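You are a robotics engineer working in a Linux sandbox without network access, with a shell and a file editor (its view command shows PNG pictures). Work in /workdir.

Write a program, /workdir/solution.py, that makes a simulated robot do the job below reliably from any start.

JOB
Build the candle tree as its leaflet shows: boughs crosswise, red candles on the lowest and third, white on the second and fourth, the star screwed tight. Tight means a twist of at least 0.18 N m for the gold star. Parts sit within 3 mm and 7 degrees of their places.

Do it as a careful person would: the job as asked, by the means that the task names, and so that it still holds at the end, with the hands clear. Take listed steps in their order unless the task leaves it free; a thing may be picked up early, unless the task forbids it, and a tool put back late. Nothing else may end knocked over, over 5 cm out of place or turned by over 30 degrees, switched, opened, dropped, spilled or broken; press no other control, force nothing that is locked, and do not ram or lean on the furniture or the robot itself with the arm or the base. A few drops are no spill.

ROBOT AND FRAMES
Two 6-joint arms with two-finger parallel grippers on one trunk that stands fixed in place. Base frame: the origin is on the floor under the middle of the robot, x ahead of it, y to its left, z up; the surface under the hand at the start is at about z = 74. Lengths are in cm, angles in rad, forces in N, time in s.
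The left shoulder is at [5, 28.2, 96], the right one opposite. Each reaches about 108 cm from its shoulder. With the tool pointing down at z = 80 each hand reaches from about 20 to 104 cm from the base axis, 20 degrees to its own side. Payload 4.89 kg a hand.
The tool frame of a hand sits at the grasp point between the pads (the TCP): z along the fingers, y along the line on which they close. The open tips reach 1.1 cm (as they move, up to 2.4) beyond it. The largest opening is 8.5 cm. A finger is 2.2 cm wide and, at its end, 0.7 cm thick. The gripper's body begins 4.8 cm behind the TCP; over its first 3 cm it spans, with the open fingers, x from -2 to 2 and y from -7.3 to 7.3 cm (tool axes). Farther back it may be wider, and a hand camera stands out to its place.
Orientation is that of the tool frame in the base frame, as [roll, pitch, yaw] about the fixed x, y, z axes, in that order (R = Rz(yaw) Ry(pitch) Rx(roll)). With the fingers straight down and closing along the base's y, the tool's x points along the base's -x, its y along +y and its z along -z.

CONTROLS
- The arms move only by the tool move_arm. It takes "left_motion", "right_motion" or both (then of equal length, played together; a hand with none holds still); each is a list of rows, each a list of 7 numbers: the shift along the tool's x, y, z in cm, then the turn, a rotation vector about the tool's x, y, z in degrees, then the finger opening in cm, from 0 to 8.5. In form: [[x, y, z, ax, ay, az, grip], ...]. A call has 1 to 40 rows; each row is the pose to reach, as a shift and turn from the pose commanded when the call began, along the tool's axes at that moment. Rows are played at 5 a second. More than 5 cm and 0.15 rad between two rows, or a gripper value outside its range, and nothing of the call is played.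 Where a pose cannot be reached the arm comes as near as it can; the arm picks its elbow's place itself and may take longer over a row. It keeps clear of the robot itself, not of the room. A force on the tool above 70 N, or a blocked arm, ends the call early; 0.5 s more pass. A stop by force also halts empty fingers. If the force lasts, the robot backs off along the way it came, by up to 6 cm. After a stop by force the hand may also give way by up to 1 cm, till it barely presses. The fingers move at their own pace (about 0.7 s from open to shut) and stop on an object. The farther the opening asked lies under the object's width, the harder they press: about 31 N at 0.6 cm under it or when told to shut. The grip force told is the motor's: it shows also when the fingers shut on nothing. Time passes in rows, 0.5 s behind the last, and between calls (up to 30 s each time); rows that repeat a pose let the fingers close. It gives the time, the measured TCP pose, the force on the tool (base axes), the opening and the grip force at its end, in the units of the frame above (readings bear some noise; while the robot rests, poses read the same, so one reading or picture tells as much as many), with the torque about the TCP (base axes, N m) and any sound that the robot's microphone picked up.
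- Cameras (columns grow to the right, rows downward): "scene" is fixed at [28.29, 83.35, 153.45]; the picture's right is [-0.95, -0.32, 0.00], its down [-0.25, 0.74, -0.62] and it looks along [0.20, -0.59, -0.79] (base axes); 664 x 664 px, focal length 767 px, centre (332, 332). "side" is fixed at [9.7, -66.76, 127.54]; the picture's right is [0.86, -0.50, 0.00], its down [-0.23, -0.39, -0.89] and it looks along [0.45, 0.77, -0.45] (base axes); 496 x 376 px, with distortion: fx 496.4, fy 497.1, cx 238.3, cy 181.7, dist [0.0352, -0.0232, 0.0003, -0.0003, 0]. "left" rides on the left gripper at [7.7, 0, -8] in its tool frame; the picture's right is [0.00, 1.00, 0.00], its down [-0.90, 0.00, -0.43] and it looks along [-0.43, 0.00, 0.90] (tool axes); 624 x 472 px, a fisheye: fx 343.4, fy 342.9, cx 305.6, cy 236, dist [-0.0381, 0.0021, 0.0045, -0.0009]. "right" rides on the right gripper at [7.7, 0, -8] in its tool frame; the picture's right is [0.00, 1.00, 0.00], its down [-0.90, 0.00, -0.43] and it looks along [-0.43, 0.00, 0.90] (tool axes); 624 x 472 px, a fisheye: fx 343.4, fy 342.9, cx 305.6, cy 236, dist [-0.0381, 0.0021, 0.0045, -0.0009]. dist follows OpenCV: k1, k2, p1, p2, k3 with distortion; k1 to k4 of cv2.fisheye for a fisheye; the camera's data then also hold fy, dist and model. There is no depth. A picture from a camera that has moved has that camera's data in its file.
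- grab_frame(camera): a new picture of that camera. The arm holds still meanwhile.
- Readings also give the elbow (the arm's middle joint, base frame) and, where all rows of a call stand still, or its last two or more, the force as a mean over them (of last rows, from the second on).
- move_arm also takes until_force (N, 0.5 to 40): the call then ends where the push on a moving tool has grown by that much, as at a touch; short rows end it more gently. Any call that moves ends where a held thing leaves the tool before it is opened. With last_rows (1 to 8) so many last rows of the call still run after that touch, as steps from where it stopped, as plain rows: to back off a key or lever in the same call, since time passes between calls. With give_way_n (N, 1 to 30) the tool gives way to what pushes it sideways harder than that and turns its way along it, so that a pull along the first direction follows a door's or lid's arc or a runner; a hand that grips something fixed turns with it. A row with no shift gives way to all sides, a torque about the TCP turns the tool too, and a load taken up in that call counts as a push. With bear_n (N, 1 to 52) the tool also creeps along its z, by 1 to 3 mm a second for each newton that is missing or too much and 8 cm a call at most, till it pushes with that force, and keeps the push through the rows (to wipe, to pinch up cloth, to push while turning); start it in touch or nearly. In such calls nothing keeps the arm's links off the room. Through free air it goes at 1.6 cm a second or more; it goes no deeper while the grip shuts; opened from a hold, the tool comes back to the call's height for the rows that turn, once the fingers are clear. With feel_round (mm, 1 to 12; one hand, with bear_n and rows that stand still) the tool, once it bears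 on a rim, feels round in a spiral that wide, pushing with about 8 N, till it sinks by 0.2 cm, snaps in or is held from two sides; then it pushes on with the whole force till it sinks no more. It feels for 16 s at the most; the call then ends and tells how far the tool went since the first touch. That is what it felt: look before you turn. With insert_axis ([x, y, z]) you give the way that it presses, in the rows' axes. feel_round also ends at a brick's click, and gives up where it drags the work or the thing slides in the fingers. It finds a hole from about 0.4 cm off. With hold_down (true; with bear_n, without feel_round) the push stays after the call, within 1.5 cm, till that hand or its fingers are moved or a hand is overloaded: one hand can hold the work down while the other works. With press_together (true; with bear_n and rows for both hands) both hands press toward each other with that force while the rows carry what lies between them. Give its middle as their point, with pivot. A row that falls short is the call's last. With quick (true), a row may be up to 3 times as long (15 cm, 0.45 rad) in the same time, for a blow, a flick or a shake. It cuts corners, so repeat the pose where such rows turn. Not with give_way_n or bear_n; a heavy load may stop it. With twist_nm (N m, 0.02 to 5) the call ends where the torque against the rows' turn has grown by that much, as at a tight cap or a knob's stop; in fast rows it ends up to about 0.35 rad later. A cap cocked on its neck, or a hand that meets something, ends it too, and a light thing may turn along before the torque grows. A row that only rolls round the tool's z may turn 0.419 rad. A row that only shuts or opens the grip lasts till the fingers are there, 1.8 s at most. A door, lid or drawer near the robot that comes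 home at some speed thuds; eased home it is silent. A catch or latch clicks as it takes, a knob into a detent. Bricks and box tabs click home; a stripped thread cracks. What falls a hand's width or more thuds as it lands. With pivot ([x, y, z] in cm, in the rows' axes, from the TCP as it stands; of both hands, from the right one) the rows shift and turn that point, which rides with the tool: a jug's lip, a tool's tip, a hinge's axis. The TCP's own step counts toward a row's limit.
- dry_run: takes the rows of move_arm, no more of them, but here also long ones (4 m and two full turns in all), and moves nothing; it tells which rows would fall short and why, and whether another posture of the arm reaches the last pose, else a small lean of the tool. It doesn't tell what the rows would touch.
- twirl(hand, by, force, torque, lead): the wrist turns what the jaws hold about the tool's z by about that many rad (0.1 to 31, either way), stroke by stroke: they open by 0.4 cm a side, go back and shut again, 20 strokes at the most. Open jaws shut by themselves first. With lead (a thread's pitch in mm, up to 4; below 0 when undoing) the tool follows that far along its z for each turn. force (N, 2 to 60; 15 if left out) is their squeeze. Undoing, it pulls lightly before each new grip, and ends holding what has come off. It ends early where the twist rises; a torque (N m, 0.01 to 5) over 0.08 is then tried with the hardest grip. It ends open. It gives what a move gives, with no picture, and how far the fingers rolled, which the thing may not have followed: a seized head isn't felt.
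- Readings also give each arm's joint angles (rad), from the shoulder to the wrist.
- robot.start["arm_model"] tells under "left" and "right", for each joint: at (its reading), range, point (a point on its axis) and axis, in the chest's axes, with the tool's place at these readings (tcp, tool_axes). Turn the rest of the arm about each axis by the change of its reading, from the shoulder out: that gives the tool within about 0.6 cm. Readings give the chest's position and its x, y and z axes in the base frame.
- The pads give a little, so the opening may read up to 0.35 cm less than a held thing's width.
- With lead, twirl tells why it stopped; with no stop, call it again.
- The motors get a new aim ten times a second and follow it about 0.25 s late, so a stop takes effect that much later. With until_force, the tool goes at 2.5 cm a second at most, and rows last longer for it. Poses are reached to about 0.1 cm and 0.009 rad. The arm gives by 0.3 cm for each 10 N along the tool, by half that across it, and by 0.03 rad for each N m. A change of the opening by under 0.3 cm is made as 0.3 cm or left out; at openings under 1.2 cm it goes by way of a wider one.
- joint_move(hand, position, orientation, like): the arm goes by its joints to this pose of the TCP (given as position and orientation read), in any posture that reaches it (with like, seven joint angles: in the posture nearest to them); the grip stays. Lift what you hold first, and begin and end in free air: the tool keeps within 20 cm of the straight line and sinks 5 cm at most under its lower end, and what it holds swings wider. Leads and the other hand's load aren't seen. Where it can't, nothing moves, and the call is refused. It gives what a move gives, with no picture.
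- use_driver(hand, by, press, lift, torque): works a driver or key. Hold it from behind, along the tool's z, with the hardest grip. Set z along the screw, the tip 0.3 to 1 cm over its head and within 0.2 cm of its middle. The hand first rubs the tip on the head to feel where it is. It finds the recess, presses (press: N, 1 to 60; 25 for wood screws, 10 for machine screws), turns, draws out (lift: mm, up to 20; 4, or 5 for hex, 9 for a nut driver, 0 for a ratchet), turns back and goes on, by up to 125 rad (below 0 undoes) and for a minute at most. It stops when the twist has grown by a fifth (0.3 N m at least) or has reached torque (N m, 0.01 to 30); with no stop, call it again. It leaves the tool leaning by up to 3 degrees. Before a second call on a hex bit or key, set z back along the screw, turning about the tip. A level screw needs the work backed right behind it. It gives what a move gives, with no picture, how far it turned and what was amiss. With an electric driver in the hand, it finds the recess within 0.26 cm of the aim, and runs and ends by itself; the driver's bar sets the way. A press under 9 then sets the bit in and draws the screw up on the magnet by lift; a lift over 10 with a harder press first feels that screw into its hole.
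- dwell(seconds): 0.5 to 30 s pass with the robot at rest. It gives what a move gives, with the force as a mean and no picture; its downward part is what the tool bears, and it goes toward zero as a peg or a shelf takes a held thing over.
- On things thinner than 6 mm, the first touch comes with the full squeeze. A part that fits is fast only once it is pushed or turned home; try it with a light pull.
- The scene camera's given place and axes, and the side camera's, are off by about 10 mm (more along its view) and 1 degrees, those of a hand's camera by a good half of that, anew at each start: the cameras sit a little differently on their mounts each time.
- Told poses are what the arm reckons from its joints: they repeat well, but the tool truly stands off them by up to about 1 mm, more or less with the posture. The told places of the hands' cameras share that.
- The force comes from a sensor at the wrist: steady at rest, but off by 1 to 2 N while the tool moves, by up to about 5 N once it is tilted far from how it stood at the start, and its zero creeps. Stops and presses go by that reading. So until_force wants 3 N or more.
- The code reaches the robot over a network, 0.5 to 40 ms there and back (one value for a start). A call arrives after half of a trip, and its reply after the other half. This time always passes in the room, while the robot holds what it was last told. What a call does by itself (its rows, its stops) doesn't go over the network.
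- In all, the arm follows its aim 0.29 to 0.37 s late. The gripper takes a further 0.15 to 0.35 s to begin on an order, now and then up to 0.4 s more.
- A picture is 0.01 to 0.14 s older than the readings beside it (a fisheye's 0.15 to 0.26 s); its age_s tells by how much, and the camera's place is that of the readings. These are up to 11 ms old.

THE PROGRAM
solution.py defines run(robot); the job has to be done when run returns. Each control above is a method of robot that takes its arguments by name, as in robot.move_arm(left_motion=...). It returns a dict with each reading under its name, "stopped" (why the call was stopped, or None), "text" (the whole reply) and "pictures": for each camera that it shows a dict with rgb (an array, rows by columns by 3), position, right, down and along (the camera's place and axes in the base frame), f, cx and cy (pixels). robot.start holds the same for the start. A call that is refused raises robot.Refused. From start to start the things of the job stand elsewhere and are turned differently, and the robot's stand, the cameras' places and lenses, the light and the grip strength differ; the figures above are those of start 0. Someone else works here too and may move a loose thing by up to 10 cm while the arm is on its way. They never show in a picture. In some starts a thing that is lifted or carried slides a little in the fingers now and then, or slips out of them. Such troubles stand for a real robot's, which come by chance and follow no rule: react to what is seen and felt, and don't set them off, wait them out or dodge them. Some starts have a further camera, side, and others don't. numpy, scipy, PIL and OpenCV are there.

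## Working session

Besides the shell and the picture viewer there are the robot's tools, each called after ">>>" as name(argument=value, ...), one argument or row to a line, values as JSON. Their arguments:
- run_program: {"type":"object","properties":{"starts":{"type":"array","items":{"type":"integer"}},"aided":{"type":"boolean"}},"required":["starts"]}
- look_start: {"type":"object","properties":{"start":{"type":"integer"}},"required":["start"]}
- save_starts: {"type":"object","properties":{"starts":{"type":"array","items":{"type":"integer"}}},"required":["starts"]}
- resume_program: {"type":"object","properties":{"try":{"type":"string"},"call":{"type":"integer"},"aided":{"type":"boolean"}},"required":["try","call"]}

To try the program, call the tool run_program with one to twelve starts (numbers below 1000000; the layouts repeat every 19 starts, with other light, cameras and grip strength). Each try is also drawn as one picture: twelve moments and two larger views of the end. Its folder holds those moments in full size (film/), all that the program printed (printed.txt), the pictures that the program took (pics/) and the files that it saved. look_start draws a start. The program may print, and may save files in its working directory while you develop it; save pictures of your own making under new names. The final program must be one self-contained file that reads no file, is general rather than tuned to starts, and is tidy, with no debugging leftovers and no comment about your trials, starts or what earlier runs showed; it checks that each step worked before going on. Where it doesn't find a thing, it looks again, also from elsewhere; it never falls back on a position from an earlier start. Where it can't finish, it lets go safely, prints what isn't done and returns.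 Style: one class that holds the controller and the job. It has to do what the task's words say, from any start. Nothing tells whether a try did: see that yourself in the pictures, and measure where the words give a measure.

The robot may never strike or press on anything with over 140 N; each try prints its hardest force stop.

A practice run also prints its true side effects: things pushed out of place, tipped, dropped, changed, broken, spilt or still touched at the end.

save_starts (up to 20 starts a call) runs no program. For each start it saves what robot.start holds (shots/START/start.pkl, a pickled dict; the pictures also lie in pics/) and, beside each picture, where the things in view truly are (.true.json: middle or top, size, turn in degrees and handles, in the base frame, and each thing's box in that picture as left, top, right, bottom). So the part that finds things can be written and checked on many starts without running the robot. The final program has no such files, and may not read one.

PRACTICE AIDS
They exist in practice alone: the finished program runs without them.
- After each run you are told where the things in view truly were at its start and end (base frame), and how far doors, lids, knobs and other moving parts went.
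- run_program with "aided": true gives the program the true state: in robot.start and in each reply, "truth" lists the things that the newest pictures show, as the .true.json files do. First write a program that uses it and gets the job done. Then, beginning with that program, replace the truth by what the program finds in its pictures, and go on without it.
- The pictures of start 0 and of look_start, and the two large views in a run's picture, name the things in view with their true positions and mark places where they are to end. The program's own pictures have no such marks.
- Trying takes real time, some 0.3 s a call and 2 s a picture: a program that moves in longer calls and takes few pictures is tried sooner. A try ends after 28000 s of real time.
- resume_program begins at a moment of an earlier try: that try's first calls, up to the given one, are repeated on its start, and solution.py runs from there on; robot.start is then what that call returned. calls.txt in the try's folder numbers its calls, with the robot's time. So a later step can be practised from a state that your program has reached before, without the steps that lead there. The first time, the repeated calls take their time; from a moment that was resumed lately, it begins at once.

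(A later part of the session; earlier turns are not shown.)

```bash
            options.append((cost, change))
        return sorted(options, key=lambda option: option[0])

    def fetch(self, name, seat):
        """Gets a part of this name into a hand, held so that it can be put into the seat."""
        parts = [part for part in self.loose if part.name == name and part.pose is not None]
        if not parts:
            raise RuntimeError(f"no {name} was found")
        maps, plans, at_seat = self.maps(), [], {}
        for part in parts:
            urgency = 0.3 * max(0, 22 - apart(part.pose, self.stand.pose))
            for plan in self.pick_options(part, "mount", self.maps(part)):
                key = (plan.hand, plan.grasp.tool.tobytes())
                if key not in at_seat:
                    at_seat[key] = self.seat_options(plan.hand, part, seat, plan.grasp.tool, plan.grasp.width, maps)
                for cost, change in at_seat[key][:1]:
                    plan.cost += cost - urgency
                    plan.tools = [plan.pose @ plan.grasp.tool, seat @ change @ plan.grasp.tool]
                    plans.append(plan)
        plan = self.first_reachable(plans)
        DBG("plan", name, len(plans), plan and (plan.hand, round(plan.cost, 2), [as_vector(t @ inv(pointing())) for t in plan.tools]))
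        if plan:
            self.pick(plan)
        elif not (parts[0].kind in ("star", "candle") and lean(parts[0].pose) > 45 and self.pass_over(parts[0])):
            self.set_aside(parts[0])

    def pass_over(self, part):
        """Picks up a lying part by its foot and gives it to the other hand, which takes it along its axis."""
        plans = self.pick_options(part, "pass", self.maps(part))
        for plan in plans:
            plan.tools = [plan.pose @ plan.grasp.tool]
        plan = self.first_reachable(plans)
        if not plan:
            return False
        giver, taker = plan.hand, OTHER[plan.hand]
        grasp, maps = grasps(placed(part, shift()), "mount")[0], self.maps(part)
        meetings = []
        for x, y, z in itertools.product((46, 52, 58), range(-24, 33, 8), (14, 22, 32)):
            pose = shift(x, y, z) @ turn(z=90 * SIDE[taker]) @ turn(y=45)
            for change in twins(part):
                tools = {giver: pose @ plan.grasp.tool, taker: pose @ change @ grasp.tool}
                if abs((change @ grasp.tool)[0, 1]) > 0.99:
                    cost = sum(hazard(self.arms[hand], shift(z=-5) @ tool @ shift(z=-back), 5, maps)
                               for hand, tool in tools.items() for back in (0, 10))
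                    meetings.append((cost + z / 100 + 5 / (1 + apart(pose, self.stand.pose)), pose, change))
        _, pose, change = min(meetings, key=lambda meeting: meeting[0])
        self.pick(plan)
        self.travel(giver, pose @ plan.grasp.tool)
        self.check_held(giver, self.look(giver))
        pose = self.pose(giver) @ self.held[giver].inner @ change
        self.travel(taker, pose @ grasp.tool @ shift(-3, 0, -10), opening=grasp.opening + 1)
        views = []
        for back in (3.5, 0):
            views.append(self.look(taker))
            self.check_grip(giver)
            result = fit(part, pose, views, (0.2, 0.2, 0.15, 1, 2, 1))
            DBG("pass", as_vector(inv(pose) @ result.pose), result.score)
            pose = result.pose if result.score > 0.35 else pose
            self.go(taker, pose @ grasp.tool @ shift(z=-back), step=0.5, until_force=6)
        self.close(taker, placed(part, pose), grasp)
        self.held[taker].part = part
        self.release(giver)
        part.pose = None
        self.go(giver, self.aim[giver] @ shift(z=-10), step=1.5)
        self.park(giver)
        return True

    def graspable(self, part, maps):
        lying = part.kind in ("star", "candle") and lean(part.pose) > 45
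        return any(option.cost < 4 for option in self.pick_options(part, "pass" if lying else "mount", maps))

    def set_aside(self, part):
        """Moves a part to a bare spot clear of the tree, where it can be taken in the way that it has to be."""
        maps = self.maps(part)
        bare = (self.relief >= 0) & (maps[..., 0] < 0)
        room = CELL * ndimage.distance_transform_edt(cv2.medianBlur(bare.astype(np.uint8), 5))
        spots = [spot for spot in grid(3.0).reshape(-1, 3) if room[cells(spot)] > 4]
        spots.sort(key=lambda spot: norm(spot - middle(part)) - 4 * min(room[cells(spot)], 9))
        for plan in self.pick_options(part, "shift", maps)[:6]:
            centred = shift(*-middle(part)[:2], -apply(plan.pose, part.skin)[:, 2].min()) @ plan.pose
            for spot, yaw in itertools.product(spots[:60], (0, 45, -45, 90, -90)):
                goal = placed(part, shift(*spot) @ turn(z=yaw) @ centred)
                points = apply(goal.pose, part.skin)
                plan.tools = [plan.pose @ plan.grasp.tool, goal.pose @ plan.grasp.tool]
                if (room[cells(points)].min() > 2.5 and norm(points[:, :2] - self.stand.pose[:2, 3], axis=1).min() > 17
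                        and hazard(self.arms[plan.hand], plan.tools[1], plan.grasp.opening, maps) < 1
                        and self.graspable(goal, maps) and self.first_reachable([plan])):
                    DBG("aside", part.name, spot, yaw)
                    self.pick(plan)
                    self.travel(plan.hand, shift(z=5) @ plan.tools[1])
                    self.set_down(plan.hand)
                    return
        raise RuntimeError(f"there is no room to take the {part.name}")

    def set_down(self, hand):
        """Lowers what the hand holds till it touches, lets go and rises."""
        held = self.held[hand]
        drop = apply(self.aim[hand] @ held.inner, held.part.skin)[:, 2].min()
        if self.move(hand, shift(z=0.6 - drop) @ self.aim[hand], step=0.5, until_force=4):
            self.move(hand, shift(z=-0.8) @ self.aim[hand], step=0.1, until_force=3)
        self.release(hand)
        self.go(hand, shift(z=5) @ self.aim[hand], step=1)

    def make_way(self, newcomer):
        """Sets aside the loose parts that could not be taken any more once the newcomer is on the tree."""
        for part in self.loose:
            if part.pose is not None and part.skin is not newcomer.skin and apart(part.pose, self.stand.pose) < 24:
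                later = obstacle_maps(self.clutter, self.things(part) + [newcomer])
                if not self.graspable(part, later) and not self.pick_options(part, "shift", later):
                    self.set_aside(part)

    # ---- building

    def thread(self, hand, seat):
        """Guides the held bough or bead down the post till it rests. The seat is given in the stand's frame."""
        held = self.held[hand]

        def tool(height):
            return at_height(self.stand.pose @ seat, height) @ inv(held.inner)

        aside = 5.0 * (held.part.kind == "bough")  # right above the post, a bough would hide the stand
        self.travel(hand, min((tool(STUD_TOP + 2.5) @ shift(y=side * aside) for side in (-1, 1)),
                              key=lambda pose: posture(self.arms[hand], pose).strain))
        view = self.look(hand)
        self.check_held(hand, view)
        self.locate_tree([view])
        self.go(hand, tool(STUD_TOP + 2.5), tool(STUD_TOP + 0.8), step=1.5)
        free, floor, snags = self.force(hand), seat[2, 3], 0
        stages = [height for height in (POST_TOP - 2.5, 14, 8) if height > floor + 1.5] + [floor + 0.7]
        offset = np.zeros(2)
        while stages:
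            went = self.move(hand, shift(*offset) @ tool(stages[0]), until_force=5,
                             step=0.25 if stages[0] > POST_TOP - 4 or snags else 0.5)
            push, height = self.force(hand) - free, (self.pose(hand) @ held.inner)[2, 3]
            DBG("thread", round(height, 2), push, self.reading[hand + "_ft_torque"], offset)
            if norm(push[:2]) > 1.2:
                offset += 0.08 * unit(push[:2])
            if went:
                stages.pop(0)
            elif snags == 6:
                self.go(hand, shift(*offset) @ tool(STUD_TOP + 2.5), step=0.5)
                self.post_measured = False
                raise RuntimeError(f"the {held.part.name} does not go down the post")
            else:
                snags += 1
                if held.part.kind == "bough" and height > POST_TOP - 2 and snags > 1:
                    seat = seat @ turn(z=(-1) ** snags * 2.5 * (snags - 1))
                self.go(hand, shift(*offset) @ tool(height + 0.5), step=0.3)
        touched = not self.move(hand, shift(*offset) @ tool(floor - 0.6), step=0.1, until_force=5)
        height = (self.pose(hand) @ held.inner)[2, 3]
        DBG("seated", touched, round(height - floor, 2), self.force(hand) - free)
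        self.release(hand)
        self.go(hand, shift(z=4) @ self.aim[hand], step=1)
        held.part.pose = self.stand.pose @ seat
        return touched and abs(height - floor) < 0.45

    def plant(self, hand, bough, seat):
        """Sets the held candle into a cup. The seat is given in the bough's frame."""
        held = self.held[hand]

        def tool(rise):
            return bough.pose @ seat @ shift(z=rise) @ inv(held.inner)

        self.travel(hand, self.lookout(hand, tool(0), 5))
        views = [self.look(hand)]
        self.locate_tree(views)
        self.locate_bough(bough, views)
        self.go(hand, tool(5), tool(2.4), step=1.5)
        views.append(self.look(hand))
        self.check_held(hand, views[-1])
        self.locate_bough(bough, views)
        self.go(hand, tool(1.3), step=0.5)
        free = self.force(hand)
        self.move(hand, tool(0.15), step=0.15, until_force=4)
        cup = bough.pose @ seat
        DBG("planted", self, hand, self.force(hand) - free, as_vector(inv(cup) @ self.pose(hand) @ held.inner))
        self.locate_bough(bough, [self.look(hand)])
        DBG("cup moved", as_vector(inv(cup) @ bough.pose @ seat))
        self.release(hand)
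        self.go(hand, shift(z=4) @ self.aim[hand], step=1)
        return False

    def locate_bough(self, bough, views):
        """Measures a bough on the tree, where it has some play to swing and to see-saw."""
        result = fit(bough, bough.pose, views, (0.1, 0.1, 0.1, 1, 3, 3), self.things(bough))
        DBG("bough", as_vector(inv(bough.pose) @ result.pose), round(result.score, 2), round(result.marks, 2))
        if result.score < 0.4:
            raise RuntimeError(f"the {bough.name} does not show on the tree")
        for part in self.tree:
            if getattr(part, "host", None) is bough:
                part.pose = result.pose @ inv(bough.pose) @ part.pose
        bough.pose = result.pose

    def screw(self, hand, seat):
        """Sets the held star on the stud and turns it, half a turn at a time, till it is tight."""
        held = self.held[hand]

        def tool(height):
            return at_height(self.stand.pose @ seat, height) @ inv(held.inner)

        self.travel(hand, self.lookout(hand, tool(STUD_TOP), 3))
        views = [self.look(hand)]
        self.locate_tree(views)
        self.go(hand, tool(STUD_TOP + 3))
        views.append(self.look(hand))
        self.check_held(hand, views[-1])
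        self.locate_tree(views)
        for offset in np.vstack([np.zeros(3), circle(0.1, 0, count=6), circle(0.2, 0, count=12)]):
            self.go(hand, at_height(self.aim[hand], tool(STUD_TOP + 0.4)[2, 3]), shift(*offset) @ tool(STUD_TOP + 0.4),
                    step=0.5)
            self.move(hand, shift(*offset) @ tool(POST_TOP), step=0.1, until_force=3)
            DBG("star down", offset, (self.pose(hand) @ held.inner)[2, 3], self.force(hand))
            if (self.pose(hand) @ held.inner)[2, 3] < STUD_TOP - 0.6:
                break
        else:
            self.go(hand, tool(STUD_TOP + 3), step=0.5)
            raise RuntimeError("the star does not go onto the stud")
        self.release(hand)
        return True

    def tighten(self, star):
        """Turns the star clockwise, half a turn at a time, till the wrist feels that it is tight."""
        grasp, maps = grasps(star, "mount")[0], self.maps(star)
        options = []
        for hand, change in itertools.product(HANDS, twins(star)):
            tool = shift(*star.pose[:3, 3]) @ turn(z=bearing((star.pose @ change)[:, 0])) @ grasp.tool
            sweep = [tool @ turn(z=angle) for angle in range(0, 181, 10)]
            options.append((max(hazard(self.arms[hand], pose, 7.5, maps) for pose in sweep)
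                            + apart(self.aim[hand], tool) / 20, hand, tool))
        _, hand, tool = min(options, key=lambda option: option[0])
        self.move(hand, self.aim[hand], opening=7.5)
        for stroke in range(16):
            self.go(hand, tool, step_angle=20)
            rest = self.twist(hand)
            free = self.force(hand)
            self.move(hand, tool, tool, opening=0)
            DBG("regrip", self.force(hand) - free, self.twist(hand) - rest, self.reading[hand + "_width"])
            for angle in (90, 180):
                went = self.move(hand, at_height(tool, self.aim[hand][2, 3]) @ turn(z=angle), step_angle=6, bear_n=4, twist_nm=0.2)
                DBG("stroke", stroke, self.pose(hand)[:3, 3], bearing(self.pose(hand)[:, 0]), self.force(hand) - free, self.twist(hand) - rest)
                if not went:
                    break
            tight = rest - self.twist(hand) > 0.22
            tool = at_height(tool, self.pose(hand)[2, 3])
            self.move(hand, self.aim[hand], opening=7.5)
            if tight:
                break
        self.go(hand, shift(z=8) @ self.aim[hand], step=1.5)

    def sits(self, part, host, seat, hand):
        """Looks whether a part is in its seat."""
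        views = [self.look(hand)]
        if host is not self.stand:
            self.locate_bough(host, views)
        goal = host.pose @ seat
        result = fit(part, goal, views, (0.1, 0.1, 0.4, 3, 3, 3), self.things(part), floor=goal[2, 3] + 1.2 * (part.kind == "candle"))
        error = inv(goal) @ result.pose
        DBG("sits", part.name, as_vector(error), round(result.score, 2))
        part.pose = goal
        return True

    def add(self, name, host, seat):
        """Puts a part of this name into a seat, given in the frame of the part that carries it."""
        for _ in range(8):
            try:
                for part in self.missing()[:1]:
                    self.search(getattr(part, "last_seen", None))
                if not self.post_measured:
                    self.measure_post()
                if not any(self.held.values()):
                    self.fetch(name, host.pose @ seat)
                for hand, held in self.held.items():
                    if held:
                        self.park(OTHER[hand])
                        part = held.part
                        options = self.seat_options(hand, part, host.pose @ seat, inv(held.inner), held.width, self.maps())
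                        turned = seat @ options[0][1]
                        sure = (self.plant(hand, host, turned) if part.kind == "candle" else
                                self.screw(hand, turned) if part.kind == "star" else self.thread(hand, turned))
                        if sure or self.sits(part, host, turned, hand):
                            part.host, part.seat = host, turned
                            self.loose = [other for other in self.loose if other is not part]
                            self.tree.append(part)
                            DBG("added", self, part)
                            return part
            except RuntimeError as trouble:
                print(f"Trying again: {trouble}.")
        raise RuntimeError(f"the {name} could not be put on")

    def build(self):
        self.prepare()
        seat = shift(z=BASE_TOP)
        for length, candles in LEAFLET:
            bough = self.add(f"{length} cm bough", self.stand, seat)
            seat = seat @ turn(z=90 * round(bearing((inv(seat) @ bough.seat)[:, 0]) / 90)) @ shift(z=BOUGH_HEIGHT)
            self.add("bead", self.stand, seat)
            for end in (-1, 1) if candles else ():
                self.add(candles + " candle", bough, shift(end * (length / 2 - CUP_INSET), 0, CUP_FLOOR))
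            seat = seat @ shift(z=BEAD_HEIGHT) @ turn(z=90)
        self.tighten(self.add("star", self.stand, seat))
        for hand in HANDS:
            self.park(hand)


def run(robot):
    TreeBuilder(robot).build()
E
cat > dev/hook.py <<'E'


# ======== development hook ========
import pickle, time, traceback
np.set_printoptions(precision=2, suppress=True, linewidth=220, legacy="1.25")
_L = Record(out=[], views=[], fits=[], t0=time.process_time(), quiet=False, job=None)
def _p(*a): _L.out.append(" ".join(f"{x:.2f}" if isinstance(x, (float, np.floating)) else str(x) for x in a))
def _true(job, point, kind=""):
    T = [t for t in job.reading.get("truth", []) if kind in t["name"]]
    if not T: return None
    t = min(T, key=lambda t: norm(np.array(t["centre"]) - (0, 0, 74) - point))
    d = point - t["centre"] + (0, 0, 74)
    return (d, t["yaw"], t["tilt"]) if norm(d) < 3 else None
def DBG(tag, *a):
    if tag == "move":
        job, hand, goal, err, opt = a; r = job.reading; _L.job = job
        heard = [l for l in r["text"].split("\n") if "heard" in l]
        _p("    mv", hand[0], f"t{r['clock']:.0f}", goal[:3, 3], "e", err, "F", r[hand + "_ft_force"], "w", r[hand + "_width"], str(r["stopped"] or "")[:40], *heard)
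        if heard: _p("HEARD", *heard)
    elif tag == "look":
        job, v = a; v.number = len(_L.views); v.truth = job.reading.get("truth"); _L.views.append(v); _p("    look", v.number)
    elif tag == "fit":
        part, pose, views, res, others, floor = a
        if len(views) <= 3:
            _L.fits.append((part.name, pose, [v.number for v in views], res, [(o.name, o.pose) for o in others], floor))
            _p("    fit", len(_L.fits) - 1, part.name, [v.number for v in views], as_vector(inv(pose) @ res.pose), res.score, res.marks)
    elif tag == "cand": _p("    cand", *a)
    elif tag == "stock":
        job, scene = a
        _p("stock", [p.name for p in job.missing()], f"cpu {time.process_time() - _L.t0:.0f}")
        for p in job.things(): _p("    ", p.name, middle(p), round(lean(p.pose)), _true(job, middle(p)))
        f = lambda H: np.where((H < 0)[..., None], 90, cv2.applyColorMap(np.uint8(np.sqrt(np.clip(H, 0, 30) / 30) * 255), cv2.COLORMAP_TURBO))
        cv2.imwrite(f"map{len(_L.views)}.png", np.vstack([f(scene.measured), f(job.maps()[..., 0])]))
    elif tag == "post":
        job, = a; t = _true(job, middle(job.stand), "stand"); _p("post", job.stand.pose[:2, 3], bearing(job.stand.pose[:, 0]), t and (t[0], round(wrap(bearing(job.stand.pose[:, 0]) - t[1], 90), 1)))
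    elif tag == "closed":
        job, hand, part = a; _p("closed", part.name, _true(job, middle(part)), job.force(hand), job.reading[hand + "_finger_force"])
    elif tag == "held":
        job, hand, d, res = a; _p("held", d, res.score, "true", _true(job, middle(placed(job.held[hand].part, res.pose))))
    elif tag == "planted":
        job, hand = a[:2]; _p("planted", *a[2:], [t["tilt"] for t in job.reading.get("truth", []) if "bough" in t["name"]])
    elif tag == "added":
        job, part = a; _p("ADDED", part.name, _true(job, middle(part), part.kind), "stand", _true(job, middle(job.stand), "stand"), f"t {job.reading['clock']:.0f} cpu {time.process_time() - _L.t0:.0f}")
    else: _p(tag, *a)
_run, _print = run, print
def print(*a): _print(*a); _p("PRINT", *a)
def run(robot):
    try: _run(robot)
    except Exception: print(traceback.format_exc()[-1500:])
    open("log.txt", "w").write("\n".join(_L.out) + "\n")
    V = []
    for v in _L.views:
        d = {k: x for k, x in vars(v).items() if k not in ("maps", "free", "rgb", "loads")}
        d["jpg"] = cv2.imencode(".jpg", v.rgb, [cv2.IMWRITE_JPEG_QUALITY, 97, cv2.IMWRITE_JPEG_SAMPLING_FACTOR, cv2.IMWRITE_JPEG_SAMPLING_FACTOR_444])[1].tobytes(); d["loads"] = [(o.name, o.pose) for o in v.loads]; V.append(d)
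    j = _L.job
    pickle.dump(dict(views=V, fits=_L.fits, relief=j.relief.astype(np.float16), clutter=j.clutter.astype(np.float16), tree=[(p.name, p.pose) for p in j.tree], loose=[(p.name, p.pose) for p in j.loose]), open("dbg.pkl", "wb"))
E
cat > dev/build.py <<'E'
import glob,sys,re
src='\n\n\n'.join(open(f).read().strip('\n') for f in sorted(glob.glob('/workdir/src/*.py')))+'\n'
open('/workdir/dev/sol.py','w').write(src+'\n\ndef DBG(*a): pass\n')
mode=sys.argv[1] if len(sys.argv)>1 else ''
if mode=='dev': open('/workdir/solution.py','w').write(src+open('/workdir/dev/hook.py').read()+''.join(open(f).read() for f in sys.argv[2:]))
if mode=='final': open('/workdir/solution.py','w').write(''.join(l for l in src.splitlines(True) if not l.strip().startswith('DBG(')))
E
python dev/build.py dev && python -c "import ast;ast.parse(open('solution.py').read())" && wc solution.py && df -h /workdir | tail -1 && du -sh runs
```

```text
 1511  9185 78552 solution.py
/dev/vda        252G  1.9G   80G   3% /
393M	runs
```

>>> run_program(
  starts=[0],
  aided=true,
)

```text
start 0: the program ran to its end; ended at 1081 s after 642 calls; force stops 0; side effects: none; picture: runs/009_start0/film.png
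truly, at the start (base frame, cm): red tree stand middle [50.3, 9.1, 85.5], turned 103.0 degrees; longest green bough middle [54.9, 44.5, 74.6], turned 3.0 degrees; red candle middle [64.8, -1.9, 77.3], turned 87.0 degrees; red candle middle [69.0, -6.6, 77.3], turned 87.0 degrees; wooden bead middle [56.3, 23.2, 75.2], turned 64.0 degrees; long green bough middle [50.7, 56.7, 74.6], turned -4.0 degrees; white candle middle [64.3, -10.9, 77.3], turned 87.0 degrees; white candle middle [68.5, -15.6, 77.3], turned 87.0 degrees; wooden bead middle [38.4, -16.8, 75.2], turned 76.0 degrees; middle green bough middle [62.6, 32.1, 74.6], turned -8.0 degrees; red candle middle [64.0, -15.4, 77.3], turned 87.0 degrees; red candle middle [69.3, -2.1, 77.3], turned 87.0 degrees; wooden bead middle [79.0, -14.2, 75.2], turned -139.0 degrees; short green bough middle [64.3, 50.5, 74.6], turned 0.0 degrees; white candle middle [64.5, -6.4, 77.3], turned 87.0 degrees; white candle middle [68.8, -11.1, 77.3], turned 87.0 degrees
truly, at the end (base frame, cm): red tree stand middle [46.1, 16.5, 85.5], turned 98.0 degrees; longest green bough middle [46.1, 16.5, 77.8], turned -170.0 degrees; red candle middle [53.5, 17.4, 87.6], turned 6.0 degrees; red candle middle [57.3, 18.5, 80.2], turned 56.0 degrees; wooden bead middle [46.2, 16.5, 79.6], turned 59.0 degrees; long green bough middle [46.1, 16.5, 81.5], turned 100.0 degrees; white candle middle [45.3, 21.9, 91.3], turned 125.0 degrees; white candle middle [44.4, 25.8, 83.9], turned 8.0 degrees; wooden bead middle [46.1, 16.4, 83.3], turned -33.0 degrees; middle green bough middle [46.2, 16.5, 85.2], turned 7.0 degrees; red candle middle [35.0, 14.4, 80.2], turned -36.0 degrees; red candle middle [38.8, 15.6, 87.6], turned 46.0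 degrees; wooden bead middle [79.0, -14.2, 75.2], turned -139.0 degrees; short green bough middle [46.1, 16.5, 88.9], turned 99.0 degrees; white candle middle [47.0, 11.2, 91.3], turned 37.0 degrees; white candle middle [47.8, 7.3, 83.9], turned 94.0 degrees
Trying again: the stand is not where it was.
Trying again: the 18 cm bough does not go down the post.
Trying again: the bead does not go down the post.
Trying again: there is no room to take the 10 cm bough.
Trying again: there is no room to take the 10 cm bough.
Trying again: there is no room to take the 10 cm bough.
Trying again: there is no room to take the 10 cm bough.
Trying again: there is no room to take the 10 cm bough.
Trying again: there is no room to take the 10 cm bough.
Trying again: there is no room to take the 10 cm bough.
Trying again: there is no room to take the 10 cm bough.
Traceback (most recent call last):
  File "solution.py", line 1503, in run
    try: _run(robot)
         ~~~~^^^^^^^
  File "solution.py", line 1455, in run
    TreeBuilder(robot).build()
    ~~~~~~~~~~~~~~~~~~~~~~~~^^
  File "solution.py", line 1443, in build
    bough = self.add(f"{length} cm bough", self.stand, seat)
  File "solution.py", line 1437, in add
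    raise RuntimeError(f"the {name} could not be put on")
RuntimeError: the 10 cm bough could not be put on
```

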